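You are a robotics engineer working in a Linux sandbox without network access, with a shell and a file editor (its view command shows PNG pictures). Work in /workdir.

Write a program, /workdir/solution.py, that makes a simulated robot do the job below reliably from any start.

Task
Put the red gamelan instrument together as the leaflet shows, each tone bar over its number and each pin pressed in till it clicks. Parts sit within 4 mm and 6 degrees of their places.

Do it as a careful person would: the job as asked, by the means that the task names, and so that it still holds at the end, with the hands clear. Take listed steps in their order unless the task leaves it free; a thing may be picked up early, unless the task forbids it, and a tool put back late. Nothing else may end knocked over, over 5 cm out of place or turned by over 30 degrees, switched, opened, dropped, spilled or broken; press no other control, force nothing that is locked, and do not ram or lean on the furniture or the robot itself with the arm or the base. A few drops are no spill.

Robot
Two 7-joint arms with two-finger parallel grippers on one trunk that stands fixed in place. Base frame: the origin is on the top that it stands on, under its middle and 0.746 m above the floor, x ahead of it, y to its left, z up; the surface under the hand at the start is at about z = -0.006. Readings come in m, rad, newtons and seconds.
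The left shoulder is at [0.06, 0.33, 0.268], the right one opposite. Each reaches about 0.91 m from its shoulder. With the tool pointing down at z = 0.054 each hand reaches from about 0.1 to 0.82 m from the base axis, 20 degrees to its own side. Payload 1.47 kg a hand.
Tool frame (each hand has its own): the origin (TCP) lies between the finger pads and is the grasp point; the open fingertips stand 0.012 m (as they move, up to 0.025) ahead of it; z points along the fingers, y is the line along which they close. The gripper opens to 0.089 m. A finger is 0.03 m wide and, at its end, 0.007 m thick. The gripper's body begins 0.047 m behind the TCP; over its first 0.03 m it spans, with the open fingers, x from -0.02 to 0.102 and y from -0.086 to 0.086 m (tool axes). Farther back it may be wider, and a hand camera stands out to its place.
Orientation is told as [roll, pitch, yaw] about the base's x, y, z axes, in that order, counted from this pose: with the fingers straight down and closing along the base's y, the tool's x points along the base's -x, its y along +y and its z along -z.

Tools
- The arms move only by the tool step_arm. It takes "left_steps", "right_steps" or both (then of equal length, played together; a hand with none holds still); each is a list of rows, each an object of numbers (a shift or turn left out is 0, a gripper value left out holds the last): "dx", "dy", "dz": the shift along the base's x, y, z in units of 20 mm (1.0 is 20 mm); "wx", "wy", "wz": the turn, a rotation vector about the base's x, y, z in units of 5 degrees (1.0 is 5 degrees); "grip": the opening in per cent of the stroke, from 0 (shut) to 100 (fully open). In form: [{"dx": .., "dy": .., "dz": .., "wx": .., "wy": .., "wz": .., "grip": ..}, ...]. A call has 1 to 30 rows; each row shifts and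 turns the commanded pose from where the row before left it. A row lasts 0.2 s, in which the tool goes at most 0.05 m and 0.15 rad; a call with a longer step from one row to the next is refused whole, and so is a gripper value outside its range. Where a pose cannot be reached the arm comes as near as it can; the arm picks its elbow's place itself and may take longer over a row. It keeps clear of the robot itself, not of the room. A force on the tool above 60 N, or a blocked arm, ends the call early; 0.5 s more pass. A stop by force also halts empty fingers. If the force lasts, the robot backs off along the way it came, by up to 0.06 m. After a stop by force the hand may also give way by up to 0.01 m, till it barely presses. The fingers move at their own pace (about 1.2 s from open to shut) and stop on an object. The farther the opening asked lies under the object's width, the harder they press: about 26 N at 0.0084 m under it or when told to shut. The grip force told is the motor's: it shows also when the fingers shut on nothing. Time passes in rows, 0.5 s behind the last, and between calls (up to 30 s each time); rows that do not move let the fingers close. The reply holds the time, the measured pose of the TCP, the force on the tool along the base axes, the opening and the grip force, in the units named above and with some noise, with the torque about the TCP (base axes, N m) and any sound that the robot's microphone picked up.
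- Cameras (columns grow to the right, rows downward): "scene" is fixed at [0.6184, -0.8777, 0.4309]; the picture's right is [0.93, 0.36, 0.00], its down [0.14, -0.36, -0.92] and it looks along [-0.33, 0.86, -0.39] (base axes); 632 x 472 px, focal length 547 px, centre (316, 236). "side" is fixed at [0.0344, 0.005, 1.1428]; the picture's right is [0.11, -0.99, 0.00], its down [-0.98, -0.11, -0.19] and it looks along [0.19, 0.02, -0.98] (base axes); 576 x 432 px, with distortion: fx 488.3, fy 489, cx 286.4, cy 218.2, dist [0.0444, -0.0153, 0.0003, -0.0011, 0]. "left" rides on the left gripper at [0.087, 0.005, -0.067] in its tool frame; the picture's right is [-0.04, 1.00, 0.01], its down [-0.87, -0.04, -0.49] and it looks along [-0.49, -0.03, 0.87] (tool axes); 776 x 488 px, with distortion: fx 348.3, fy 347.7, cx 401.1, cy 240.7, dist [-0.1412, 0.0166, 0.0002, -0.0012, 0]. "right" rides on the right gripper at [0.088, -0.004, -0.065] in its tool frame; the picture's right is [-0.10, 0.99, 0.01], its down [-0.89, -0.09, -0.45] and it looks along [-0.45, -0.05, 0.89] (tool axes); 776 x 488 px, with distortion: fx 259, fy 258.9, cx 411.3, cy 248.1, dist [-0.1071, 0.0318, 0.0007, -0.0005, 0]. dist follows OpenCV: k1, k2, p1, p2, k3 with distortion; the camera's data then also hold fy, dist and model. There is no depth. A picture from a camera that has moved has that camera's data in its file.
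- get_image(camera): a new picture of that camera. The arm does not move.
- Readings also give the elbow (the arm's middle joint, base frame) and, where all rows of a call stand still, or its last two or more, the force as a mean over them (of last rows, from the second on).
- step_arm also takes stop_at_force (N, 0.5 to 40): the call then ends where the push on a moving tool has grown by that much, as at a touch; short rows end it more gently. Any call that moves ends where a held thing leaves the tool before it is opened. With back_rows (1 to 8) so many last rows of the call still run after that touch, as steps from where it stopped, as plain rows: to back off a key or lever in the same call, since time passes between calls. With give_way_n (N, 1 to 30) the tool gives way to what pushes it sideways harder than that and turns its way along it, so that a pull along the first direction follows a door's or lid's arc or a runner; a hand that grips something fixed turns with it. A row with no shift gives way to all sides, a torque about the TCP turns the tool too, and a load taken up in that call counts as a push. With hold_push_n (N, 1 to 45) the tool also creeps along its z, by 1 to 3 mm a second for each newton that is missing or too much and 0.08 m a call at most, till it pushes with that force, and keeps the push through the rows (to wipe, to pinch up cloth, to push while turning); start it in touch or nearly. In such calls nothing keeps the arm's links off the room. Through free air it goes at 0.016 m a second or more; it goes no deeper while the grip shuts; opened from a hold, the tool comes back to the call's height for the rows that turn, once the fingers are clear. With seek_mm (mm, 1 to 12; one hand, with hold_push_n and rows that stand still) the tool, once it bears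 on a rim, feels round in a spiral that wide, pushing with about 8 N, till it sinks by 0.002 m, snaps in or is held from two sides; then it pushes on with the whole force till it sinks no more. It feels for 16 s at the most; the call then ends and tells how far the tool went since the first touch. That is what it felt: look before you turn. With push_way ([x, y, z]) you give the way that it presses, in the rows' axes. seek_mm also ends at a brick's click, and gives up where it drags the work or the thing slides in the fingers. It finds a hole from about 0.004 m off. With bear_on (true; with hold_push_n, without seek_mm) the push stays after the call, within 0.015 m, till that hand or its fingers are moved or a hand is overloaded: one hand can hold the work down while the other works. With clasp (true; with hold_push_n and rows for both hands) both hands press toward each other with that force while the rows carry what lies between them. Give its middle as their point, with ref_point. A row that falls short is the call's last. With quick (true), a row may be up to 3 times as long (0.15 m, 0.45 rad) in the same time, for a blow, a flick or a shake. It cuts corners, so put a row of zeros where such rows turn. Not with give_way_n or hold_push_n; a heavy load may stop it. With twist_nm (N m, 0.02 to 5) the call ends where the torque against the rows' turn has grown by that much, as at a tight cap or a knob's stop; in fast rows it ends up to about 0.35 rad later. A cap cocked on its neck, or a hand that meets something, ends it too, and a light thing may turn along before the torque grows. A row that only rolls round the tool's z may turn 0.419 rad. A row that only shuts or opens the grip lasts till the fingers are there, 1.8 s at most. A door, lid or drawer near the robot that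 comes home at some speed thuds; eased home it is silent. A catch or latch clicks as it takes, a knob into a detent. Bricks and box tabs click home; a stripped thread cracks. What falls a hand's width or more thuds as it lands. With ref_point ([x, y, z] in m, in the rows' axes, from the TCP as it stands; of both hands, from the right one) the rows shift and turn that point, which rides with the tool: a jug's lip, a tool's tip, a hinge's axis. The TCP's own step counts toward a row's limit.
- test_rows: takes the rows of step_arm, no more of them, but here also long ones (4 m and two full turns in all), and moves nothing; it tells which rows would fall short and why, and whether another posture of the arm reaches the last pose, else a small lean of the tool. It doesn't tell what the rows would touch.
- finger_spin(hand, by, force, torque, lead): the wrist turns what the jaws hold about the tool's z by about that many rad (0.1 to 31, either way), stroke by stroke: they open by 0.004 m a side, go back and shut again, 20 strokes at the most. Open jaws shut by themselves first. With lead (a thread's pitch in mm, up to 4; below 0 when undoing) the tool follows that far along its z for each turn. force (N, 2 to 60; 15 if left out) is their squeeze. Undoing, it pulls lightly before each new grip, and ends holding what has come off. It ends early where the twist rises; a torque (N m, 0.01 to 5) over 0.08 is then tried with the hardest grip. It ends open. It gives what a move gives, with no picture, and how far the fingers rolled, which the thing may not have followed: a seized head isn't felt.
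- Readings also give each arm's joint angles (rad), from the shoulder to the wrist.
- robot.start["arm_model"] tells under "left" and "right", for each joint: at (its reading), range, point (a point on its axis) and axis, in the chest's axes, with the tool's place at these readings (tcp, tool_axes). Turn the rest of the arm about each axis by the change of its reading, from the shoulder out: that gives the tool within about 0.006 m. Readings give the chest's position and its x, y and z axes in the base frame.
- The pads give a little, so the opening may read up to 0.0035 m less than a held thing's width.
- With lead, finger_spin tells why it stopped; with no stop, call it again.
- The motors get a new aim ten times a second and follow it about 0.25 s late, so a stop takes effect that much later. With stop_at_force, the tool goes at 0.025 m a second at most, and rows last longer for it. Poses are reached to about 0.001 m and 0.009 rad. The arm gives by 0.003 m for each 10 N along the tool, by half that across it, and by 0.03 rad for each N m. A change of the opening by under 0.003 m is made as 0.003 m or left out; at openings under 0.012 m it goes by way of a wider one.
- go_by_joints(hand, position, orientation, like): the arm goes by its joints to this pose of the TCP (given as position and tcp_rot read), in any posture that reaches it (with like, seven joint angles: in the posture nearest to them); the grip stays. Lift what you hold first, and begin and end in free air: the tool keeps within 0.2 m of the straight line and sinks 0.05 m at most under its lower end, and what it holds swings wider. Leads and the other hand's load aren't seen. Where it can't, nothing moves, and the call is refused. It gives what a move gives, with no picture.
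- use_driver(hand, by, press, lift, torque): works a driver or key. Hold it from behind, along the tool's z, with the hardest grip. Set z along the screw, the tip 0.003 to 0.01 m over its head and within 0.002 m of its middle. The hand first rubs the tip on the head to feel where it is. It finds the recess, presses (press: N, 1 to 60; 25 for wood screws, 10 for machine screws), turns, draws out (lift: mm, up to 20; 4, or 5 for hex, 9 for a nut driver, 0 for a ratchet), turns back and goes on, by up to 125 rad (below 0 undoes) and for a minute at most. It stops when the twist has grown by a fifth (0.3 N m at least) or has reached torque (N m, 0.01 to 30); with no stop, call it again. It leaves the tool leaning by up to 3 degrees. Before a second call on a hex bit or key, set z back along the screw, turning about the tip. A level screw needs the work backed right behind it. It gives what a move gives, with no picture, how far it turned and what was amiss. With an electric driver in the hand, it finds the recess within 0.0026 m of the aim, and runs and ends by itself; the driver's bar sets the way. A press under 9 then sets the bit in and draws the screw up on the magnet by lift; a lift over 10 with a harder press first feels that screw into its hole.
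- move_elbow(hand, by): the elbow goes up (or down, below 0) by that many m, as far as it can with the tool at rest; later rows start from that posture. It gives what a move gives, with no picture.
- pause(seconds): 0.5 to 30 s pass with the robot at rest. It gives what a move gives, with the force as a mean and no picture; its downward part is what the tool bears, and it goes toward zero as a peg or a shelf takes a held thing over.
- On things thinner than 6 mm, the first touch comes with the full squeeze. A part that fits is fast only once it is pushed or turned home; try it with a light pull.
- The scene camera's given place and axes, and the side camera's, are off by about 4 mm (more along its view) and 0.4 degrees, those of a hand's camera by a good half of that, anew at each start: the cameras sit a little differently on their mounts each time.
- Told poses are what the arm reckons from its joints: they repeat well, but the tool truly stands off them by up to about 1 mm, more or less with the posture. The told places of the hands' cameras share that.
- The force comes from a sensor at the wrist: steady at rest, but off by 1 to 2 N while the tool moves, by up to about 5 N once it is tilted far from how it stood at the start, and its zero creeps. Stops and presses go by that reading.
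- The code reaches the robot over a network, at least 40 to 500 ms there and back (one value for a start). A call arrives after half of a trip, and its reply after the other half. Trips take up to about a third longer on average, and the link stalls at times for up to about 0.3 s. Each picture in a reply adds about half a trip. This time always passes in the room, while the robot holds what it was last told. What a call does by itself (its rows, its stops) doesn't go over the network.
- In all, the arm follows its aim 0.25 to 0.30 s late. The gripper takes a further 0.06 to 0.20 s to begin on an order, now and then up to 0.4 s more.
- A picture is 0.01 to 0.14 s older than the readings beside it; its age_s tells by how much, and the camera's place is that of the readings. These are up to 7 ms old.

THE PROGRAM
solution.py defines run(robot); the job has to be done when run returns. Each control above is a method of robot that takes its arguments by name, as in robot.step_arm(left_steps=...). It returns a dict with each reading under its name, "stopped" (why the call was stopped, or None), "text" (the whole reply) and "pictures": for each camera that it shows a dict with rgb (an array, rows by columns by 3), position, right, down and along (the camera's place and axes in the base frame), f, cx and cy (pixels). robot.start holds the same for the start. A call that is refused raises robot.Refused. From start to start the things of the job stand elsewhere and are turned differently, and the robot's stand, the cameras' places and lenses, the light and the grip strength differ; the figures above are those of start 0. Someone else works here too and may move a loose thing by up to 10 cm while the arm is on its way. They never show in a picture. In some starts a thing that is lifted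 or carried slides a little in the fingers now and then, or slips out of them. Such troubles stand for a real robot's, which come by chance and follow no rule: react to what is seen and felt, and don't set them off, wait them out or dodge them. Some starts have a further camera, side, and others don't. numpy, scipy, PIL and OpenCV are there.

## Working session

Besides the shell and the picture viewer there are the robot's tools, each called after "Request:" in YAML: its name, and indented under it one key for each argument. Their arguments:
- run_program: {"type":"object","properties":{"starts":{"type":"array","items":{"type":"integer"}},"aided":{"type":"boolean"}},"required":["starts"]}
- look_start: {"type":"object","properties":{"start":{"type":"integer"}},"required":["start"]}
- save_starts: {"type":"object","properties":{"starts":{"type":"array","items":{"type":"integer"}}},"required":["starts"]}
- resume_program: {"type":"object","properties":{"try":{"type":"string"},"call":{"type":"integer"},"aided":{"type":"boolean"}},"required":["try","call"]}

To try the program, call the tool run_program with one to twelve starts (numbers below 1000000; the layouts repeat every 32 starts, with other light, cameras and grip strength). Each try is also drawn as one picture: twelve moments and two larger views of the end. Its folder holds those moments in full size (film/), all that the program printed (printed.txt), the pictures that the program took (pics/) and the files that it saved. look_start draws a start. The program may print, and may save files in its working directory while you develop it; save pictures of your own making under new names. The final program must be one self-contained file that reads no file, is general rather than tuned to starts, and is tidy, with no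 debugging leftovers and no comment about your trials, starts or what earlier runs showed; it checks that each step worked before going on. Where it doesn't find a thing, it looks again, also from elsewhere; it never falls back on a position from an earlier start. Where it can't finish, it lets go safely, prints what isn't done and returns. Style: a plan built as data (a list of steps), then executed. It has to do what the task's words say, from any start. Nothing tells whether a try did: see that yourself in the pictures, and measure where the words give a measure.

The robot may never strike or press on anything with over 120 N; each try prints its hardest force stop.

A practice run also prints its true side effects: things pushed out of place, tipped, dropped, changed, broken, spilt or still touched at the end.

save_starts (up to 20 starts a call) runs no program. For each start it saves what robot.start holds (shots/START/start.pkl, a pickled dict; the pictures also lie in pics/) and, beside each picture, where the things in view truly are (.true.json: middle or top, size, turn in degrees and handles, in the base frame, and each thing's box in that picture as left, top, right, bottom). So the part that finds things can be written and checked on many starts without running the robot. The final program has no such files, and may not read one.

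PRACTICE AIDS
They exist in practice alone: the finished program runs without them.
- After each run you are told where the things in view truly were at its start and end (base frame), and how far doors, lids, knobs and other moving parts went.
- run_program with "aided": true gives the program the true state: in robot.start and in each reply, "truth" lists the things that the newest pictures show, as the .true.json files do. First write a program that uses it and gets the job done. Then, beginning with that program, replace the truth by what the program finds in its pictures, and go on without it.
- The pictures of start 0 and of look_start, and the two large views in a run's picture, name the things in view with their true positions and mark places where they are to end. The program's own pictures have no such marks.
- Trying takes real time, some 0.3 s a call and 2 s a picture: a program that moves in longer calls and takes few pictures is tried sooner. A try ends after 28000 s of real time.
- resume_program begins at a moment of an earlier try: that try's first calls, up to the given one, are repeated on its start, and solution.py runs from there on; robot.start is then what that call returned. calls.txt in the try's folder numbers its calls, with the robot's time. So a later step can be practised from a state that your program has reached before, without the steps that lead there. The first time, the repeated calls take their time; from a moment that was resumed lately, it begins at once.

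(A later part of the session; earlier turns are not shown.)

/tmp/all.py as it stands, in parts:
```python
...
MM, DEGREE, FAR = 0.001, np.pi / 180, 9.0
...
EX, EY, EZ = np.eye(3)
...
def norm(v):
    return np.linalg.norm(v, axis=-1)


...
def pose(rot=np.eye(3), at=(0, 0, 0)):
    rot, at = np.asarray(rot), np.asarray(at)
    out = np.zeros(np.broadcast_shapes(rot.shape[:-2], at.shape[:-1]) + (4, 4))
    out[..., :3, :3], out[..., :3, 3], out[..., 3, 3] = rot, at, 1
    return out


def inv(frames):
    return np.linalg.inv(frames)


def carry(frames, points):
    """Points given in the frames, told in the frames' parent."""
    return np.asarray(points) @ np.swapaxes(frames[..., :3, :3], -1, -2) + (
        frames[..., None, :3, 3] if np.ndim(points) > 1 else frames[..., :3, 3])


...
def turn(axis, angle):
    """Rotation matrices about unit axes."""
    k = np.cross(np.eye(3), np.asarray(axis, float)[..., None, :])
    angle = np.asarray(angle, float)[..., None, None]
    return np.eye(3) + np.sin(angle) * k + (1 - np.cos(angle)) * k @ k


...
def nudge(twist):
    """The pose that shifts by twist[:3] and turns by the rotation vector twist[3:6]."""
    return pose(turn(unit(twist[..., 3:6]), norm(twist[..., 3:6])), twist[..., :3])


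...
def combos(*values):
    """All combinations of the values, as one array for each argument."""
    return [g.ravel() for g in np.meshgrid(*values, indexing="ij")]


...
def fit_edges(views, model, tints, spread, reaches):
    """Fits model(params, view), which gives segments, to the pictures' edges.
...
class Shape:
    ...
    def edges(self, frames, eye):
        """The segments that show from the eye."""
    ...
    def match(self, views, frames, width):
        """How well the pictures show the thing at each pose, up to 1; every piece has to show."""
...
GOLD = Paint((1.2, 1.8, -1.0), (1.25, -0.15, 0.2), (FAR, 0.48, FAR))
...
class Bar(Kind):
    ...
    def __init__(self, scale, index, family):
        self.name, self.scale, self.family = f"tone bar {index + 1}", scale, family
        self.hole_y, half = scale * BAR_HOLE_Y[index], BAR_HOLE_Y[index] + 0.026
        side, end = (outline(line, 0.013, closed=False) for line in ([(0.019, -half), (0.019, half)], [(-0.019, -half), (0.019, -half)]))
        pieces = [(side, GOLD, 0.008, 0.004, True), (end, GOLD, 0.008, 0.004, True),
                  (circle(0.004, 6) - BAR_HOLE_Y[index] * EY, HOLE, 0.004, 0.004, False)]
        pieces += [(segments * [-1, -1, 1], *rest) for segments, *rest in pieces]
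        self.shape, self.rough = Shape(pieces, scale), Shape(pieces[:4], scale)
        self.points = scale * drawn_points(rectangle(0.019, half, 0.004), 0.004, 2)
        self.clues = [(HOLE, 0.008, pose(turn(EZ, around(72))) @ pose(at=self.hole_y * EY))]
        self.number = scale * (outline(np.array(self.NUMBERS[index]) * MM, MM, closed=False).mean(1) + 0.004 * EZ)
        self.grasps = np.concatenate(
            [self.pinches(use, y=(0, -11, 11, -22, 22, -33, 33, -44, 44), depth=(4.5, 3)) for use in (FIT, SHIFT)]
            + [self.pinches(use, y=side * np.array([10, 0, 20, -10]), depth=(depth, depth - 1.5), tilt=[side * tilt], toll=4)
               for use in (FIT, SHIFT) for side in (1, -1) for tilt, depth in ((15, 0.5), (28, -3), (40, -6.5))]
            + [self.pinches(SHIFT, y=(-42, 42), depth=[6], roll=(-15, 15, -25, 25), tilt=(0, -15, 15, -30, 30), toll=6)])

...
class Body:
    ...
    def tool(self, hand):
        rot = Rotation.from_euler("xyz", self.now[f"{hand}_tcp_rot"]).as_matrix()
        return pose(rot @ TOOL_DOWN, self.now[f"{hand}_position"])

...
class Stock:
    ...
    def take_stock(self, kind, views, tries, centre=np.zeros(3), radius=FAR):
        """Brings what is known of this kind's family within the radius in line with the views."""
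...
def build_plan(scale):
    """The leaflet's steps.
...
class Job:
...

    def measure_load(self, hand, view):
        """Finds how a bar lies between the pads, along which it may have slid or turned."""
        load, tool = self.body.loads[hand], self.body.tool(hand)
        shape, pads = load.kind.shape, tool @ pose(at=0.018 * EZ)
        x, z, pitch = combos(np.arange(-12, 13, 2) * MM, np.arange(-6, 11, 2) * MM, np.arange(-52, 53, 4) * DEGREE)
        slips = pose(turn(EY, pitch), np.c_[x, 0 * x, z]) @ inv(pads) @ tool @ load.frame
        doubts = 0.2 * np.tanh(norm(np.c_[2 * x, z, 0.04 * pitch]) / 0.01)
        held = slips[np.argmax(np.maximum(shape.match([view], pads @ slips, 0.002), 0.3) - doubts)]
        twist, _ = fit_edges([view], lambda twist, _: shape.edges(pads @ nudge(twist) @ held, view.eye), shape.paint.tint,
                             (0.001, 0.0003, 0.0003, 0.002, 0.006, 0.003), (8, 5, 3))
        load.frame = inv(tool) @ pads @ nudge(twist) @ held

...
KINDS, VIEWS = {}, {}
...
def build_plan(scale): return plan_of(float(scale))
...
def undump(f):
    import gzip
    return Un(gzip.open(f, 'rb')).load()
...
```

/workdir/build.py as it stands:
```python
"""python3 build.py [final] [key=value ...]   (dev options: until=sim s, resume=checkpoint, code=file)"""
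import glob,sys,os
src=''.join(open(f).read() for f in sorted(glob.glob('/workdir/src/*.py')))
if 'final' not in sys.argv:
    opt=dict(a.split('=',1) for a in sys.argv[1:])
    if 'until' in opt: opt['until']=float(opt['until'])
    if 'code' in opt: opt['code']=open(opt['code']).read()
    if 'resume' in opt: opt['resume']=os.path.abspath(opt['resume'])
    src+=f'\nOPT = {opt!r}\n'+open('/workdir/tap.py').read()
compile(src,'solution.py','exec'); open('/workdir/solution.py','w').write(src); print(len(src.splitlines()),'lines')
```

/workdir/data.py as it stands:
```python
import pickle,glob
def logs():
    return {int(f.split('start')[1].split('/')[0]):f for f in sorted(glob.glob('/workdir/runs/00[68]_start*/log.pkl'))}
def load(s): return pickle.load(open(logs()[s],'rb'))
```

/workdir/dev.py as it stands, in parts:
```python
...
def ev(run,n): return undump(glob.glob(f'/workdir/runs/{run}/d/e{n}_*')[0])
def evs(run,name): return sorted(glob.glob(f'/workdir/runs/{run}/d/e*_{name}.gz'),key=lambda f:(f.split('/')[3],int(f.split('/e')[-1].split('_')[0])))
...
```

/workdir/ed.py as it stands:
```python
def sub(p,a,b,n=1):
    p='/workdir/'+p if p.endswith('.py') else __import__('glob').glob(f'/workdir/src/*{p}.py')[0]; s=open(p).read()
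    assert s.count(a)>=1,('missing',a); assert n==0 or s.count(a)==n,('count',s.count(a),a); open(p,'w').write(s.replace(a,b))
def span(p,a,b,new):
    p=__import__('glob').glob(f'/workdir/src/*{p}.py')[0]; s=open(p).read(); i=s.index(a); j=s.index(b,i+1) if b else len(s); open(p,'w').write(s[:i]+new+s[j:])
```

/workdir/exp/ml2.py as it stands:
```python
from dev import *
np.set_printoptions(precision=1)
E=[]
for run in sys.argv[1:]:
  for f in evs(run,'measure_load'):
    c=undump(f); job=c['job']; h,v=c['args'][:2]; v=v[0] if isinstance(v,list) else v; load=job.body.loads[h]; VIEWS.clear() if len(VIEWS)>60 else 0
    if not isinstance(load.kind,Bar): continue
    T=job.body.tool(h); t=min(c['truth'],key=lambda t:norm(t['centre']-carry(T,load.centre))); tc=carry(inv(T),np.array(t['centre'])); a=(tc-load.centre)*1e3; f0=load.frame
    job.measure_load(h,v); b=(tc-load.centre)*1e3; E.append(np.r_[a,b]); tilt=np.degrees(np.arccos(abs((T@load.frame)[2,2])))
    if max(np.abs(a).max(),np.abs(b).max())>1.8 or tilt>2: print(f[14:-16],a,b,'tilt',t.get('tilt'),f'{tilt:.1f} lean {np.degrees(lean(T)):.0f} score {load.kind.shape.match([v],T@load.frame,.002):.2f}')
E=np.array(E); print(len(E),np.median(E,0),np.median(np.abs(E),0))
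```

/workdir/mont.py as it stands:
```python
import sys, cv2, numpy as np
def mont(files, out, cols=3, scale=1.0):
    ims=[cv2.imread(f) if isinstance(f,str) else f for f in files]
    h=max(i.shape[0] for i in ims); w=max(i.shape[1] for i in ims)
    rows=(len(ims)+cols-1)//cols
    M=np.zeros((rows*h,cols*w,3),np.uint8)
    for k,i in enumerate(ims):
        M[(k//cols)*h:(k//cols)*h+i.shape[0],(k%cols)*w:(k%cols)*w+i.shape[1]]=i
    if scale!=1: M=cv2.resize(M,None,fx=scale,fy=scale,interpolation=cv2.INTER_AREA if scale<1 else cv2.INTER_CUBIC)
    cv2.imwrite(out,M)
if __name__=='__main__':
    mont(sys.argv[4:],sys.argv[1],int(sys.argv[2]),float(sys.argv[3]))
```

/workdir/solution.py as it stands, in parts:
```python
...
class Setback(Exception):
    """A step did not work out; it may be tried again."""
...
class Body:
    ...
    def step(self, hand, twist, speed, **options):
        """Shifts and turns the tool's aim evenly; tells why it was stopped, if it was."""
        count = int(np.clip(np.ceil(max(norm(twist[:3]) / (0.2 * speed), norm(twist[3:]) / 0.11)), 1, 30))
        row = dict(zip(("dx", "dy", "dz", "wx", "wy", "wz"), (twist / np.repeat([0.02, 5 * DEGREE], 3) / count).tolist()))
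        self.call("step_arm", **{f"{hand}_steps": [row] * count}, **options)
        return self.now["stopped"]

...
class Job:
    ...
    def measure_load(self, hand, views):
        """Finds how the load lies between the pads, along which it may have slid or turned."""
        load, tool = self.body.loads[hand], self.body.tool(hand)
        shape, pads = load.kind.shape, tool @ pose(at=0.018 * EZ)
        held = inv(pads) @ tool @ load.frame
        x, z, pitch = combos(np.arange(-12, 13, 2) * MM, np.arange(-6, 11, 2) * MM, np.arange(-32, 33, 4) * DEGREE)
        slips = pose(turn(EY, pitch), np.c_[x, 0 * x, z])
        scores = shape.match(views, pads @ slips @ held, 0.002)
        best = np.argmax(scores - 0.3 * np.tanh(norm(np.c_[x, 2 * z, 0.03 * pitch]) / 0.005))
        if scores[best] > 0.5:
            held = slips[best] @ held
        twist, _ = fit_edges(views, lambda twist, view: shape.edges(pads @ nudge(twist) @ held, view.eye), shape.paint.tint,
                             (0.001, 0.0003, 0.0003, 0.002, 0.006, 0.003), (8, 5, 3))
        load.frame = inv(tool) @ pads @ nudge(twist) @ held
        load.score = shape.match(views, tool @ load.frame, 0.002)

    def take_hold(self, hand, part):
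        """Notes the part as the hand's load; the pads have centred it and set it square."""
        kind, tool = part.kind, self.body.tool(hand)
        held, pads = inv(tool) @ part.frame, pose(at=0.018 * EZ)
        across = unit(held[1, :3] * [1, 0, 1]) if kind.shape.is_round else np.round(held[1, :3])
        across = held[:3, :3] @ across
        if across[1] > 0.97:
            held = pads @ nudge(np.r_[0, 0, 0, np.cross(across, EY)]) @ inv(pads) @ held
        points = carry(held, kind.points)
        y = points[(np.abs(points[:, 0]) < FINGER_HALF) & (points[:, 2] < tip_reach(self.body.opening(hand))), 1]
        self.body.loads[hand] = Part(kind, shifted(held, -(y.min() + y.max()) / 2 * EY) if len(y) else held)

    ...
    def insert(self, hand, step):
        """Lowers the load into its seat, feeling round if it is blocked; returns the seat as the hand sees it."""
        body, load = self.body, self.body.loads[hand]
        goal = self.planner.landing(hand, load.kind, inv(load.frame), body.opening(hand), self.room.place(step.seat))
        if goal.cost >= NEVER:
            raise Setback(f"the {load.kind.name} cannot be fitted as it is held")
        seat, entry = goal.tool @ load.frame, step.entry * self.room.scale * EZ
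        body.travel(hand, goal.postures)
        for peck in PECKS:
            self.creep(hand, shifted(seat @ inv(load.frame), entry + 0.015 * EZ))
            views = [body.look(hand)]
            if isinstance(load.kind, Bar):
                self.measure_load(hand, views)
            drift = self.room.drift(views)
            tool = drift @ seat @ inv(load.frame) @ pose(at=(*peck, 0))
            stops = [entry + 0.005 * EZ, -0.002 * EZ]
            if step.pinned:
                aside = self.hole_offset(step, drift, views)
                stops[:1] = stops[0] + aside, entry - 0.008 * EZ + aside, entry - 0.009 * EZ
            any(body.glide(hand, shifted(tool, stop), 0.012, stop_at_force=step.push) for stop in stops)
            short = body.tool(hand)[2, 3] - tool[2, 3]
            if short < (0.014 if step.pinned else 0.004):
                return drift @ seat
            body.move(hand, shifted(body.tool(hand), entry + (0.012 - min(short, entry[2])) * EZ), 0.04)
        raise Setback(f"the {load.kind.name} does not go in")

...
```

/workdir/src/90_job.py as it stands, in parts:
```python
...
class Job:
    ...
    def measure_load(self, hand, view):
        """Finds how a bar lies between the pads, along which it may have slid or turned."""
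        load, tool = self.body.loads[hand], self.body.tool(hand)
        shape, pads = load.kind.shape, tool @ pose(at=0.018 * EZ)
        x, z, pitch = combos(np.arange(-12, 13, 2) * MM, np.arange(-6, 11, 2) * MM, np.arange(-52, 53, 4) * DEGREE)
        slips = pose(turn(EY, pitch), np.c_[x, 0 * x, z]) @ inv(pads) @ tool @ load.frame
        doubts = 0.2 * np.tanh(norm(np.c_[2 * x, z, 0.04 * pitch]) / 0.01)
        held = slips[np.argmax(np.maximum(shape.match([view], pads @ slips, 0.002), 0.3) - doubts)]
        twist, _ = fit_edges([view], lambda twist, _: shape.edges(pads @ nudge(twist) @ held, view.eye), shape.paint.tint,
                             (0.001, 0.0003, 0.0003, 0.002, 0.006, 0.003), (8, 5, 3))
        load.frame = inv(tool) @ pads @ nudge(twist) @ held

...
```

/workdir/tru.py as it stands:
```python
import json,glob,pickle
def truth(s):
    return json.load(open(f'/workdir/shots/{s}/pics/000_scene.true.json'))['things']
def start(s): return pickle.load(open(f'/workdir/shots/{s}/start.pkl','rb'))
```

View /workdir/v/a.png

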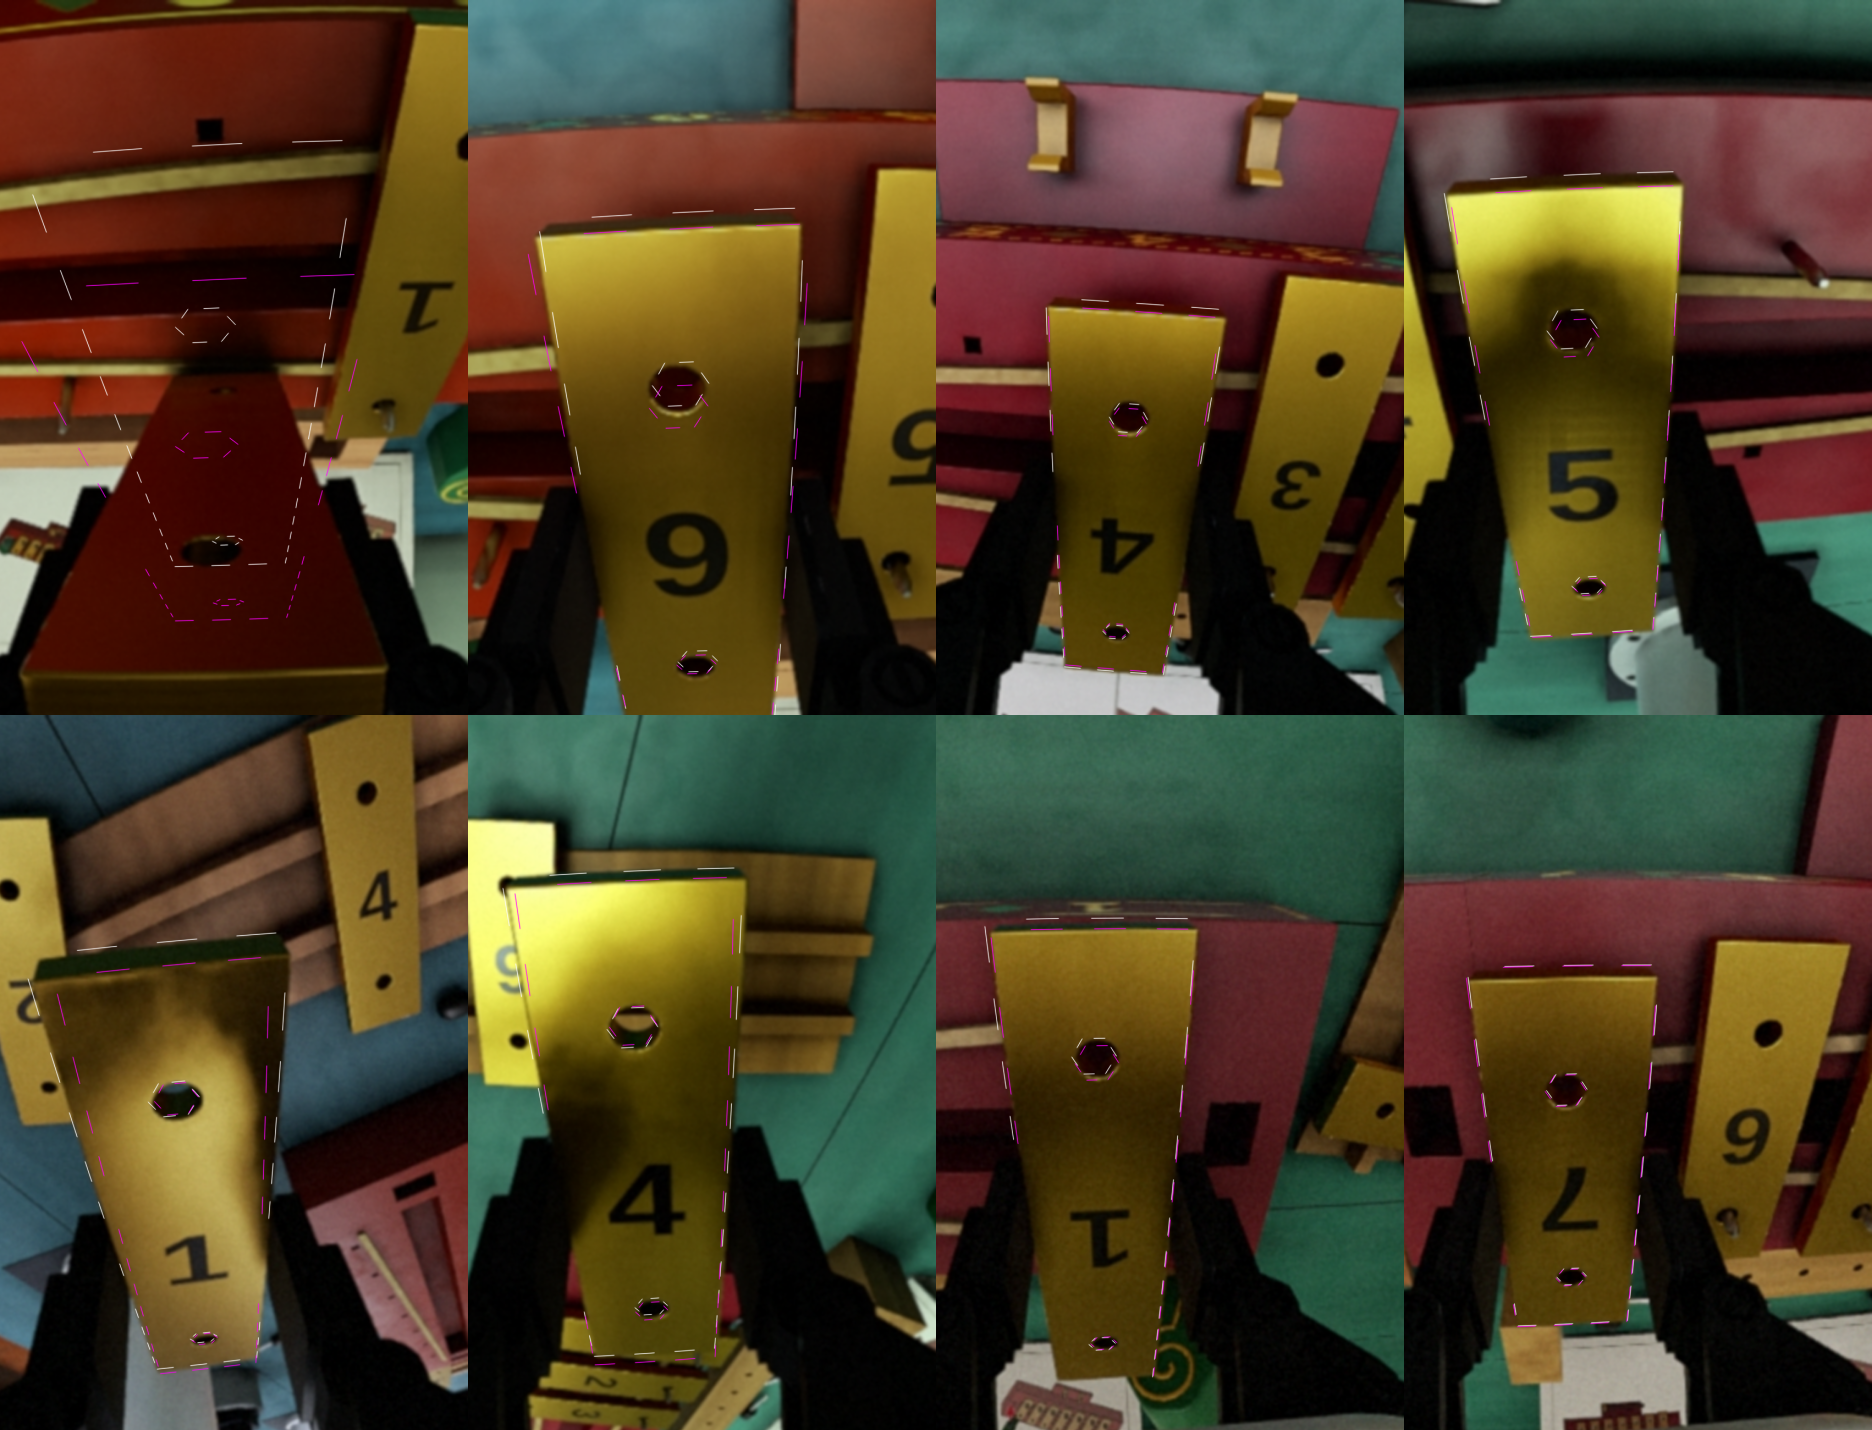

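```bash
cd /workdir && cat > exp/ts.py <<'E'
# re-run take_stock for bars on recorded events
from dev import *
np.set_printoptions(precision=1)
E=[]
for run in sys.argv[1:]:
  for f in evs(run,'take_stock'):
    if 'start12' in f and '013' in f and int(f.split('/e')[-1].split('_')[0])>20: continue
    c=undump(f); job=c['job']; VIEWS.clear() if len(VIEWS)>60 else 0
    if not isinstance(c['args'][0],Bar): continue
    plan=build_plan(job.room.scale); job.room.fitted={s.task:s for s in plan[:len(job.stock.seated)]}
    P=job.stock.take_stock(*c['args'])
    if len(c['args'])<4: print(f[14:],[f'{p.kind.name[-1]}:{p.score:.2f}' for p in P]); continue
    for p in P:
        t=min(c['truth'],key=lambda t:norm(t['centre']-p.centre)); E.append(np.r_[(t['centre']-p.centre)@p.frame[:3,:3]*1e3,p.score*100])
E=np.array(E); print(len(E),np.median(E,0),np.median(np.abs(E),0),np.abs(E).max(0),np.sort(E[:,3])[:8])
E
./py exp/ts.py '013_*' '011_*'; cat > /tmp/e.py <<'E'
from ed import *
sub('kinds',"[(side, GOLD, 0.008, 0.004, True), (end, GOLD, 0.008, 0.004, True),","[(side, GOLD, 0.008, 0.004, False), (end, GOLD, 0.008, 0.004, False),")
E
PYTHONPATH=. python3 /tmp/e.py;  ./py exp/ts.py '013_*' '011_*' & ./py exp/ml2.py '013_*' '011_*' | tail -n +10 > /tmp/a.txt; wait; cat /tmp/a.txt
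```

```text
013_start0/d/e1_take_stock.gz ['6:0.85', '5:0.80', '2:0.79', '4:0.78', '3:0.73', '7:0.73', '1:0.71']
013_start12/d/e1_take_stock.gz ['4:0.83', '1:0.79', '6:0.76', '3:0.75', '7:0.75', '2:0.73', '5:0.69', '5:0.39']
013_start2/d/e1_take_stock.gz ['1:0.83', '7:0.80', '3:0.76', '2:0.76', '5:0.75', '4:0.70', '6:0.70']
013_start9/d/e1_take_stock.gz ['1:0.90', '3:0.87', '5:0.82', '7:0.80', '4:0.79', '2:0.77', '6:0.74', '2:0.39']
011_start12/d/e1_take_stock.gz ['4:0.83', '1:0.79', '6:0.75', '7:0.74', '3:0.73', '2:0.73', '5:0.66']
011_start2/d/e1_take_stock.gz ['1:0.83', '7:0.81', '3:0.77', '5:0.76', '2:0.74', '4:0.71', '6:0.70']
011_start9/d/e1_take_stock.gz ['1:0.90', '3:0.84', '5:0.82', '7:0.81', '2:0.80', '4:0.78', '6:0.73', '2:0.38', '5:0.37']
112 [ 0.2 -0.  -1.  88.1] [ 0.5  0.6  1.  88.1] [46.1 79.7 41.7 94.5] [35.3 35.3 35.8 35.9 36.  36.1 36.2 36.2]
013_start0/d/e1_take_stock.gz ['1:0.91', '4:0.91', '7:0.91', '2:0.91', '5:0.90', '6:0.89', '3:0.89']
013_start12/d/e1_take_stock.gz ['3:0.90', '1:0.89', '2:0.88', '7:0.88', '4:0.87', '5:0.84', '6:0.83']
013_start2/d/e1_take_stock.gz ['4:0.89', '2:0.89', '3:0.88', '7:0.87', '1:0.87', '6:0.87', '5:0.84', '7:0.42']
013_start9/d/e1_take_stock.gz ['7:0.91', '1:0.90', '3:0.90', '6:0.90', '4:0.89', '2:0.88', '5:0.85', '2:0.43', '5:0.37']
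011_start12/d/e1_take_stock.gz ['3:0.90', '1:0.89', '7:0.88', '2:0.88', '4:0.87', '5:0.84', '6:0.84']
011_start2/d/e1_take_stock.gz ['4:0.89', '2:0.89', '3:0.88', '7:0.88', '1:0.87', '5:0.84', '6:0.84', '7:0.45']
011_start9/d/e1_take_stock.gz ['7:0.91', '1:0.91', '6:0.90', '3:0.90', '4:0.90', '2:0.87', '5:0.85', '2:0.41', '3:0.39']
96 [ 0.  -0.1 -0.3 92.4] [ 0.4  0.5  0.5 92.4] [67.2 80.2 53.7 94.7] [35.8 36.2 36.8 36.9 37.3 37.4 37.6 37.7]
013_start0/d/e26 [13.7 -0.7  8.9] [14.7 -0.7  9. ] tilt 42 0.2 lean 28 score 0.01
013_start0/d/e72 [ 0.9  0.4 -0.3] [1.  0.2 1.7] tilt 0 4.2 lean 28 score 0.74
013_start2/d/e17 [-0.   0.2  5.2] [-1.2  0.1  2.9] tilt 0 0.5 lean 0 score 0.82
013_start2/d/e24 [1.1 0.5 3.8] [ 1.1  0.5 -0.3] tilt 2 0.5 lean 15 score 0.55
013_start2/d/e36 [ 4.2 -1.3 -5.9] [ 2.1 -1.2 -3.9] tilt 0 0.2 lean 0 score 0.49
013_start2/d/e37 [ 4.8 -0.8 -4.9] [ 2.3 -0.6 -2.9] tilt 0 0.0 lean 0 score 0.56
013_start2/d/e38 [ 4.2 -0.3 -4.9] [ 1.9 -0.2 -2.9] tilt 0 0.0 lean 0 score 0.55
013_start9/d/e56 [0.9 0.4 4.5] [0.3 0.3 0.3] tilt 0 0.3 lean 0 score 0.70
013_start9/d/e57 [ 3.2 -0.1 -3. ] [ 1.  -0.2 -2.9] tilt 0 0.5 lean 0 score 0.69
011_start12/d/e9 [ 0.3 -0.2  1. ] [ 0.  -0.3  0.9] tilt 0 2.1 lean 15 score 0.50
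011_start12/d/e16 [ -0.7   3.7 130.6] [  0.2   3.6 130.6] tilt 0 1.8 lean 2 score 0.04
011_start2/d/e9 [ 0.2  0.3 -0.1] [ 0.4  0.2 -0. ] tilt 0 3.8 lean 4 score 0.67
011_start2/d/e11 [ 2.  -0.1 -0.4] [ 0.9 -0.1 -0.3] tilt 3 0.2 lean 0 score 0.44
011_start2/d/e16 [-0.1  0.8 -0. ] [-0.1  0.5  0. ] tilt 0 2.3 lean 2 score 0.53
011_start2/d/e39 [ 1.3 -0.7 -0.4] [ 0.7 -0.5 -2.4] tilt 2 0.3 lean 1 score 0.75
011_start2/d/e44 [-0.4 -0.7 -0.1] [ 0.6 -0.6  0. ] tilt 0 2.4 lean 2 score 0.52
011_start2/d/e50 [0.8 1.4 0.7] [0.8 0.8 0.6] tilt 0 2.6 lean 3 score 0.60
011_start2/d/e57 [ 1.4  0.8 -0.8] [ 1.1  0.5 -0.7] tilt 0 2.0 lean 2 score 0.66
011_start2/d/e59 [ 2.4 -0.2 -0.5] [ 2.4 -0.4 -2.3] tilt 2 0.3 lean 0 score 0.65
011_start9/d/e16 [0.  0.3 0.5] [0.6 0.2 0.5] tilt 0 2.7 lean 2 score 0.72
011_start9/d/e30 [ 0.3  0.3 -0.4] [ 0.8 -0.  -2.1] tilt 0 0.3 lean 1 score 0.66
011_start9/d/e32 [ 2.1  0.3 -1.4] [ 0.5  0.6 -1.3] tilt 0 0.1 lean 0 score 0.58
011_start9/d/e39 [0.1 1.  0.1] [ 1.1  0.6 -1.9] tilt 0 0.4 lean 28 score 0.34
68 [ 0.4 -0.   0.2  0.6 -0.1  0. ] [0.7 0.4 0.8 0.8 0.4 0.9]
```

```bash
cd /workdir && cat > exp/x.py <<'E'
from dev import *
np.set_printoptions(precision=2)
C=[]
for f in evs('013_*','measure_load')+evs('011_*','measure_load'):
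    c=undump(f); job=c['job']; h,v=c['args'][:2]; v=v[0]; load=job.body.loads[h]; VIEWS.clear() if len(VIEWS)>60 else 0
    T=job.body.tool(h); t=min(c['truth'],key=lambda t:norm(t['centre']-carry(T,load.centre))); tc=carry(inv(T),np.array(t['centre']))
    if isinstance(load.kind,Bar) and norm(tc-load.centre)<.012: C.append((v,load,T,tc))
def ml(view,load,tool,frame,d,sp,w):
    shape, pads = load.kind.shape, tool @ pose(at=0.018 * EZ)
    x, z, pitch = combos(np.arange(-12, 13, 2) * MM, np.arange(-6, 11, 2) * MM, np.arange(-32, 33, 4) * DEGREE)
    slips = pose(turn(EY, pitch), np.c_[x, 0 * x, z]) @ inv(pads) @ tool @ frame
    doubts = d * np.tanh(norm(np.c_[2 * x, z, 0.04 * pitch]) / 0.01)
    held = slips[np.argmax(shape.match([view], pads @ slips, w) - doubts)]
    twist, s = fit_edges([view], lambda twist, _: shape.edges(pads @ nudge(twist) @ held, view.eye), shape.paint.tint,sp, (8, 5, 3))
    F=pads @ nudge(twist) @ held
    return inv(tool) @ F,s,shape.match([view],F,w)
for d,sp,w in ((.3,(.001,.0003,.0003,.002,.006,.003),.002),(.3,(.001,.0004,.001,.002,.006,.003),.002),(.3,(.002,.0004,.002,.002,.02,.003),.002),(.3,(.002,.0004,.002,.002,.02,.003),.003),(.3,(.001,.0004,.001,.002,.012,.003),.003)):
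    R=[ml(v,l,T,l.frame,d,sp,w) for v,l,T,tc in C]; E=np.array([tc-r[0][:3,3] for r,(v,l,T,tc) in zip(R,C)])*1e3
    print(np.median(E,0),np.sqrt((E**2).mean(0)),np.abs(E).max(0),np.sort([r[1] for r in R])[:3],np.sort([r[2] for r in R])[:3])
E
./py exp/x.py
```

```text
[ 0.59 -0.   -0.04] [0.94 0.45 1.36] [2.44 1.22 3.88] [0.27 0.27 0.31] [0.06 0.07 0.11]
[ 0.4  -0.05 -0.05] [0.66 0.45 0.79] [1.36 1.19 1.89] [0.24 0.37 0.38] [0.06 0.07 0.11]
[ 0.38 -0.05 -0.04] [0.65 0.46 0.68] [1.96 1.07 1.46] [0.39 0.44 0.53] [0.06 0.07 0.12]
[ 0.39 -0.05 -0.06] [0.68 0.46 0.76] [1.96 1.1  1.71] [0.39 0.44 0.53] [0.05 0.06 0.11]
[ 0.42 -0.05 -0.07] [1.08 0.46 1.4 ] [3.77 1.28 4.58] [0.32 0.32 0.35] [0.05 0.06 0.11]
```

```bash
cd /workdir && cat > /tmp/e.py <<'E'
from ed import *
span('job',"        doubts = 0.2","\n    def take_hold",'''        doubts = 0.3 * np.tanh(norm(np.c_[2 * x, z, 0.04 * pitch]) / 0.01)
        held = slips[np.argmax(shape.match([view], pads @ slips, 0.002) - doubts)]
        twist, share = fit_edges([view], lambda twist, _: shape.edges(pads @ nudge(twist) @ held, view.eye), shape.paint.tint,
                                 (0.002, 0.0004, 0.002, 0.002, 0.02, 0.003), (8, 5, 3))
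        if share < 0.3:
            raise Setback(f"the {load.kind.name} has turned in the fingers")
        load.frame = inv(tool) @ pads @ nudge(twist) @ held
''')
sub('job',"np.arange(-52, 53, 4)","np.arange(-32, 33, 4)")
sub('job',"Finds how a bar lies","Finds how the load lies")
sub('job',"            if isinstance(load.kind, Bar):\n","            if not step.pinned:\n")
E
PYTHONPATH=. python3 /tmp/e.py; cat > exp/x.py <<'E'
from dev import *
for n in (17,20,26):
    c=ev('013_start0',n)
    try: c['job'].measure_load(c['args'][0],c['args'][1][0]); print('no')
    except Setback as e: print(e)
E
./py exp/x.py; ./py exp/plan_all.py 24 13; python3 -m pyflakes solution.py 2>/dev/null | head; python3 build.py until=1700
```

```text
the tone bar 2 has turned in the fingers
the tone bar 2 has turned in the fingers
the tone bar 2 has turned in the fingers
24  lF1 lF1 lF1 lF1 lF1 lF1 rF1 lS12 rP1 lF0 rP2 lP2 NONE lP1 lP2/10 (13s)
13  rF1 lF1 lF1 rF1 rF1 rF1 rF1 lP1 rF0 rF3 rP1 lP1 rS5 rS7/26 rP3/10 (16s)
1906 lines
```

Request:
run_program:
  starts: [12,30,0,15]
  aided: true

```text
start 12: the program ran to its end; ended at 1701 s after 862 calls; force stops 0; side effects: none; picture: runs/015_start12/film.png
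truly, at the start (base frame, m): saron trough middle [0.269, 0.181, 0.035], turned -87.0 degrees; tone bar middle [0.199, 0.564, 0.022], turned -21.0 degrees; tone bar middle [0.148, 0.586, 0.022], turned 154.0 degrees; tone bar middle [0.278, -0.207, 0.024], turned 178.0 degrees; tone bar middle [0.296, 0.562, 0.022], turned -6.0 degrees; tone bar middle [0.365, -0.202, 0.024], turned -3.0 degrees; tone bar middle [0.397, 0.562, 0.022], turned -33.0 degrees; tone bar middle [0.225, -0.209, 0.024], turned -5.0 degrees; end scroll middle [0.573, 0.498, 0.018], turned -35.0 degrees; end scroll middle [0.567, -0.118, 0.018], turned 114.0 degrees; wooden mallet middle [0.119, -0.115, 0.011], turned -75.0 degrees; bar pin middle [0.485, 0.362, 0.006], turned 32.0 degrees; bar pin middle [0.494, 0.145, 0.006], turned 65.0 degrees; bar pin middle [0.397, 0.05, 0.006], turned 93.0 degrees; bar pin middle [0.396, 0.163, 0.006], turned -92.0 degrees; bar pin middle [0.348, 0.472, 0.006], turned -6.0 degrees
truly, at the end (base frame, m): saron trough middle [0.269, 0.181, 0.035], turned -87.0 degrees; tone bar middle [0.283, 0.345, 0.058], turned -87.0 degrees; tone bar middle [0.287, 0.291, 0.058], turned -87.0 degrees; tone bar middle [0.289, 0.237, 0.058], turned -87.0 degrees; tone bar middle [0.293, 0.182, 0.058], turned -87.0 degrees; tone bar middle [0.296, 0.128, 0.058], turned -86.0 degrees; tone bar middle [0.299, 0.074, 0.058], turned -87.0 degrees; tone bar middle [0.301, 0.021, 0.058], turned -87.0 degrees; end scroll middle [0.573, 0.498, 0.018], turned -35.0 degrees; end scroll middle [0.567, -0.118, 0.018], turned 114.0 degrees; wooden mallet middle [0.119, -0.115, 0.011], turned -75.0 degrees; bar pin middle [0.122, 0.162, 0.006], turned -11.0 degrees; bar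 pin middle [0.442, 0.339, 0.006], turned 172.0 degrees; bar pin middle [0.492, -0.063, 0.006], turned 152.0 degrees; bar pin middle [0.396, 0.163, 0.006], turned -92.0 degrees; bar pin middle [0.348, 0.472, 0.006], turned -6.0 degrees
Trying to press in the pin of tone bar 1: the pin is no longer where it was
Trying to press in the pin of tone bar 1: no pin could be fetched
Trying to press in the pin of tone bar 1: no pin could be fetched
Trying to press in the pin of tone bar 1: no pin could be fetched
Trying to press in the pin of tone bar 1: no pin could be fetched
Trying to press in the pin of tone bar 1: no pin could be fetched
Trying to press in the pin of tone bar 1: no pin could be fetched
halted
real 2591 cpu 295 sim 1701 calls 862 MB 641

start 30: the program ran to its end; ended at 1705 s after 857 calls; force stops 0; side effects: none; picture: runs/015_start30/film.png
truly, at the start (base frame, m): saron trough middle [0.331, -0.114, 0.031], turned -87.0 degrees; tone bar middle [0.235, -0.52, 0.019], turned 179.0 degrees; tone bar middle [0.163, 0.198, 0.016], turned -168.0 degrees; tone bar middle [0.314, -0.515, 0.019], turned 11.0 degrees; tone bar middle [0.305, 0.225, 0.016], turned -176.0 degrees; tone bar middle [0.362, 0.223, 0.016], turned -174.0 degrees; tone bar middle [0.234, 0.224, 0.016], turned 23.0 degrees; tone bar middle [0.156, -0.522, 0.019], turned -177.0 degrees; end scroll middle [0.48, 0.087, 0.046], turned -102.0 degrees; end scroll middle [0.517, -0.311, 0.046], turned 66.0 degrees; wooden mallet middle [0.435, -0.53, 0.022], turned -88.0 degrees; bar pin middle [0.491, 0.274, 0.001], turned -12.0 degrees; bar pin middle [0.458, -0.139, 0.001], turned 98.0 degrees; bar pin middle [0.179, 0.052, 0.001], turned 116.0 degrees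; bar pin middle [0.531, 0.2, 0.001], turned 62.0 degrees; bar pin middle [0.555, -0.035, 0.001], turned 50.0 degrees
truly, at the end (base frame, m): saron trough middle [0.331, -0.114, 0.031], turned -87.0 degrees; tone bar middle [0.347, 0.054, 0.054], turned -88.0 degrees; tone bar middle [0.351, -0.002, 0.054], turned -87.0 degrees; tone bar middle [0.352, -0.057, 0.054], turned -87.0 degrees; tone bar middle [0.356, -0.113, 0.054], turned -87.0 degrees; tone bar middle [0.358, -0.169, 0.054], turned -87.0 degrees; tone bar middle [0.361, -0.223, 0.054], turned -87.0 degrees; tone bar middle [0.363, -0.279, 0.054], turned -87.0 degrees; end scroll middle [0.48, 0.087, 0.046], turned -102.0 degrees; end scroll middle [0.517, -0.311, 0.046], turned 66.0 degrees; wooden mallet middle [0.435, -0.53, 0.022], turned -88.0 degrees; bar pin middle [0.296, 0.051, 0.051], turned -79.0 degrees; bar pin middle [0.325, -0.225, 0.051], turned 104.0 degrees; bar pin middle [0.314, -0.114, 0.053], turned -81.0 degrees; bar pin middle [0.302, -0.004, 0.052], turned -82.0 degrees; bar pin middle [0.308, -0.059, 0.051], turned 84.0 degrees
Trying to lay tone bar 2 over its number: the left arm finds no free way
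Trying to press in the pin of tone bar 1: the fingers did not get hold of the pin
Trying to press in the pin of tone bar 1: go_by_joints was refused: it found no way there; nothing moved
Trying to fit the left scroll: the scroll is no longer where it was
halted
real 2749 cpu 293 sim 1705 calls 857 MB 692

start 0: the program ran to its end; ended at 1700 s after 875 calls; force stops 0; side effects: none; picture: runs/015_start0/film.png
truly, at the start (base frame, m): saron trough middle [0.297, 0.015, 0.035], turned -89.0 degrees; tone bar middle [0.277, -0.403, 0.019], turned 180.0 degrees; tone bar middle [0.152, 0.414, 0.017], turned 179.0 degrees; tone bar middle [0.334, -0.412, 0.019], turned 1.0 degrees; tone bar middle [0.304, 0.417, 0.017], turned 0.0 degrees; tone bar middle [0.233, 0.411, 0.017], turned -12.0 degrees; tone bar middle [0.375, 0.445, 0.017], turned -3.0 degrees; tone bar middle [0.21, -0.392, 0.019], turned 176.0 degrees; end scroll middle [0.512, 0.3, 0.015], turned -77.0 degrees; end scroll middle [0.474, -0.193, 0.051], turned 112.0 degrees; wooden mallet middle [0.437, -0.363, 0.024], turned -108.0 degrees; bar pin middle [0.595, 0.387, 0.002], turned -128.0 degrees; bar pin middle [0.168, 0.026, 0.002], turned -86.0 degrees; bar pin middle [0.498, 0.433, 0.002], turned 137.0 degrees; bar pin middle [0.5, -0.058, 0.002], turned -115.0 degrees; bar pin middle [0.416, 0.051, 0.002], turned -159.0 degrees
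truly, at the end (base frame, m): saron trough middle [0.298, 0.015, 0.035], turned -89.0 degrees; tone bar middle [0.321, 0.199, 0.061], turned -89.0 degrees; tone bar middle [0.322, 0.138, 0.061], turned -89.0 degrees; tone bar middle [0.324, 0.076, 0.061], turned -89.0 degrees; tone bar middle [0.325, 0.015, 0.061], turned -89.0 degrees; tone bar middle [0.326, -0.047, 0.061], turned -89.0 degrees; tone bar middle [0.327, -0.109, 0.061], turned -89.0 degrees; tone bar middle [0.329, -0.17, 0.061], turned -89.0 degrees; end scroll middle [0.512, 0.3, 0.015], turned -77.0 degrees; end scroll middle [0.479, -0.202, 0.051], turned 110.0 degrees; wooden mallet middle [0.437, -0.363, 0.024], turned -108.0 degrees; bar pin middle [0.268, 0.137, 0.062], turned 81.0 degrees; bar pin middle [0.283, -0.047, 0.059], turned -95.0 degrees; bar pin middle [0.273, 0.076, 0.058], turned -80.0 degrees; bar pin middle [0.278, 0.014, 0.062], turned -79.0 degrees; bar pin middle [0.287, -0.109, 0.06], turned -53.0 degrees
Trying to lay tone bar 2 over its number: the tone bar 2 has turned in the fingers
Trying to press in the pin of tone bar 5: the fingers did not get hold of the pin
Trying to press in the pin of tone bar 6: the hand met something above the pin
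Trying to press in the pin of tone bar 6: the pin is no longer where it was
halted
real 2821 cpu 264 sim 1700 calls 875 MB 555

start 15: the program ran to its end; ended at 1588 s after 757 calls; force stops 1, the hardest at 60 N; side effects: saron scroll2 is still touched; picture: runs/015_start15/film.png
truly, at the start (base frame, m): saron trough middle [0.288, 0.119, 0.034], turned -89.0 degrees; tone bar middle [0.305, 0.517, 0.019], turned 154.0 degrees; tone bar middle [0.424, -0.205, 0.02], turned -167.0 degrees; tone bar middle [0.384, 0.51, 0.019], turned -19.0 degrees; tone bar middle [0.358, -0.206, 0.02], turned -167.0 degrees; tone bar middle [0.159, 0.552, 0.019], turned 158.0 degrees; tone bar middle [0.23, 0.555, 0.019], turned 149.0 degrees; tone bar middle [0.308, -0.239, 0.02], turned -165.0 degrees; end scroll middle [0.494, 0.36, 0.013], turned -83.0 degrees; end scroll middle [0.612, -0.178, 0.015], turned 57.0 degrees; wooden mallet middle [0.509, -0.189, 0.024], turned -85.0 degrees; bar pin middle [0.446, 0.587, 0.003], turned 2.0 degrees; bar pin middle [0.514, 0.233, 0.003], turned -47.0 degrees; bar pin middle [0.464, 0.493, 0.003], turned 33.0 degrees; bar pin middle [0.541, 0.029, 0.003], turned -69.0 degrees; bar pin middle [0.356, 0.408, 0.003], turned -161.0 degrees
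truly, at the end (base frame, m): saron trough middle [0.288, 0.119, 0.034], turned -89.0 degrees; tone bar middle [0.311, 0.289, 0.057], turned -90.0 degrees; tone bar middle [0.311, 0.232, 0.057], turned -89.0 degrees; tone bar middle [0.312, 0.175, 0.057], turned -89.0 degrees; tone bar middle [0.312, 0.119, 0.057], turned -90.0 degrees; tone bar middle [0.313, 0.062, 0.057], turned -90.0 degrees; tone bar middle [0.313, 0.006, 0.057], turned -89.0 degrees; tone bar middle [0.314, -0.049, 0.057], turned -90.0 degrees; end scroll middle [0.494, 0.36, 0.013], turned -83.0 degrees; end scroll middle [0.195, -0.1, 0.162], turned 1.0 degrees; wooden mallet middle [0.509, -0.189, 0.024], turned -85.0 degrees; bar pin middle [0.262, 0.232, 0.054], turned -81.0 degrees; bar pin middle [0.274, 0.063, 0.054], turned 78.0 degrees; bar pin middle [0.266, 0.175, 0.054], turned -88.0 degrees; bar pin middle [0.278, 0.006, 0.054], turned -98.0 degrees; bar pin middle [0.27, 0.119, 0.054], turned -89.0 degrees
Trying to press in the pin of tone bar 2: go_by_joints was refused: it found no way there; nothing moved
Trying to press in the pin of tone bar 5: go_by_joints was refused: it found no way there; nothing moved
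Trying to press in the pin of tone bar 6: go_by_joints was refused: it found no way there; nothing moved
Trying to fit the left scroll: the scroll has turned in the fingers
Trying to fit the left scroll: the scroll is no longer where it was
Trying to fit the left scroll: there is no free place on the table
Trying to fit the left scroll: there is no free place on the table
Trying to fit the left scroll: there is no free place on the table
Trying to fit the left scroll: there is no free place on the table
Trying to fit the left scroll: there is no free place on the table
Trying to fit the left scroll: there is no free place on the table
Trying to fit the left scroll: there is no free place on the table
Trying to fit the left scroll: there is no free place on the table
Trying to fit the left scroll: there is no free place on the table
Trying to fit the left scroll: there is no free place on the table
Trying to take the hands away: there is no free place on the table
Trying to take the hands away: there is no free place on the table
Trying to take the hands away: there is no free place on the table
Trying to take the hands away: there is no free place on the table
Trying to take the hands away: there is no free place on the table
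Trying to take the hands away: there is no free place on the table
Trying to take the hands away: there is no free place on the table
Trying to take the hands away: there is no free place on the table
Trying to take the hands away: there is no free place on the table
Trying to take the hands away: there is no free place on the table
Trying to take the hands away: there is no free place on the table
Trying to take the hands away: there is no free place on the table
Not done: take the hands away
Not done: fit the left scroll; fit the right scroll; lay the mallet in its cradles
real 2587 cpu 203 sim 1587 calls 757 MB 447
```

```bash
cd /workdir && cat > evl <<'E'
#!/bin/bash
# evl run from to [width]: events only
awk -v a=$2 -v b=$3 '{n=substr($1,2)+0; if(n>=a&&n<=b) print}' runs/$1/log.txt | grep -v '   \. [lr] ' | grep -v 'follow_trough  ->\|>> pick_up' | sed "s/\[ */[/g; s/  */ /g; s/tone bar/b/g; s/\([0-9]\{2,\}\)\.[0-9]*\([] ]\)/\1\2/g; s/ ([0-9.]*s)//" | cut -c1-${4:-150}
E
chmod +x evl; ./evl 015_start12 180 340
```

```text
[180 337s] >> insert e44 left lay b 6 over its number
[183 343s] . HELD b 6 [-0.3 0.2 -0.5] tilt 0
[183 343s] measure_load e45 left -> [-0.5 0.3 -0.8 -0. -0.1 0. ]
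[183 343s] follow_trough -> [0.4 0.5 0.1 0. 0. -0. ]
[190 353s] follow_trough -> [-0.1 -0.2 -0.2 0. 0. -0. ]
[190 353s] seen_near b 6 -> [0.6 -0.1 0. 0. 0. -0. ]
[190 353s] sits e46 lay b 6 over its number -> True
[190 353s] >> carry_out e47 lay b 7 over its number False
[196 362s] take_stock e48 b 7 0.07 -> <b 7 [224 -209 23] 0.89>
[196 362s] choose e49 <b 7 [224 -209 23] 0.89> -> Way(0.8 left use 0 c 0.0 w 35 o 47)
[205 385s] >> insert e51 left lay b 7 over its number
[209 392s] . HELD b 7 [-0.5 0.6 3. ] tilt 0
[209 392s] measure_load e52 left -> [-0.2 0.4 3.1 -0. 0.1 0. ]
[209 392s] follow_trough -> [-0.5 -0.9 1.1 0. 0. 0. ]
[216 402s] follow_trough -> [0.4 0.8 -1.1 0. 0. -0. ]
[216 402s] seen_near b 7 -> [0.1 -0.7 0. 0. 0. 0. ]
[216 402s] sits e53 lay b 7 over its number -> True
[216 402s] >> carry_out e54 press in the pin of b 1 False
[222 409s] take_stock e55 pin 0.07 -> <pin [396 48 5.7] 0.91> <pin [377 2. 23] 0.45> <pin [376 41 46 ] 0.43> <pin [379 52 23] 0.39> <pin [380 17 63] 0
[222 409s] choose e56 <pin [396 48 5.7] 0.91> -> Way(7.1 left use 2 c 1.3 w 46 o 58)
[230 432s] >> set_down e58 left
[243 456s] take_stock e59 pin 0.07 -> <pin [216 -105 5.7] 0.92>
[243 456s] choose e60 <pin [216 -105 5.7] 0.92> -> Way(4.1 left use 2 c 0.0 w 14 o 26)
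[252 476s] >> set_down e62 left
[263 498s] take_stock e63 pin 0.07 -> <pin [463 13 5.7] 0.92>
[263 498s] choose e64 <pin [463 13 5.7] 0.92> -> Way(4.1 right use 2 c 0.0 w 14 o 26)
[269 514s] !! pick_up e65 the pin is no longer where it was
[269 514s] !! carry_out e54 the pin is no longer where it was
[270 516s] >> carry_out e66 press in the pin of b 1 True
[276 522s] follow_trough -> [0. 0. -0.2 0. 0. -0.1]
[276 522s] sits e67 press in the pin of b 1 -> False
[284 533s] follow_trough -> [0.1 0. -0.5 0. 0. 0. ]
[284 533s] seen_near b 1 -> [-0.2 -0.1 0.1 0. 0. 0. ]
[284 533s] sits e68 lay b 1 over its number -> True
[290 539s] take_stock e69 pin 0.07 -> <pin [480 212 5.7] 0.93> <pin [494 144 5.7] 0.91> <pin [456 126 18] 0.45>
[290 539s] choose e70 <pin [480 212 5.7] 0.93> -> Way(5.5 right use 2 c 1.0 w 46 o 58)
[290 539s] choose e71 <pin [494 144 5.7] 0.91> -> Way(5.3 right use 2 c 0.5 w 32 o 44)
[301 577s] >> set_down e73 right
[312 598s] take_stock e74 pin 0.07 -> <pin [463 -160 5.7] 0.91> <pin [479 -89 5.7] 0.45>
[312 598s] choose e75 <pin [463 -160 5.7] 0.91> -> Way(4.1 right use 2 c 0.0 w 14 o 26)
[321 618s] >> set_down e77 right
[332 642s] take_stock e78 pin 0.07 -> <pin [148 19 5.7] 0.94>
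[332 642s] choose e79 <pin [148 19 5.7] 0.94> -> Way(4.2 left use 2 c 0.0 w 14 o 26)
```

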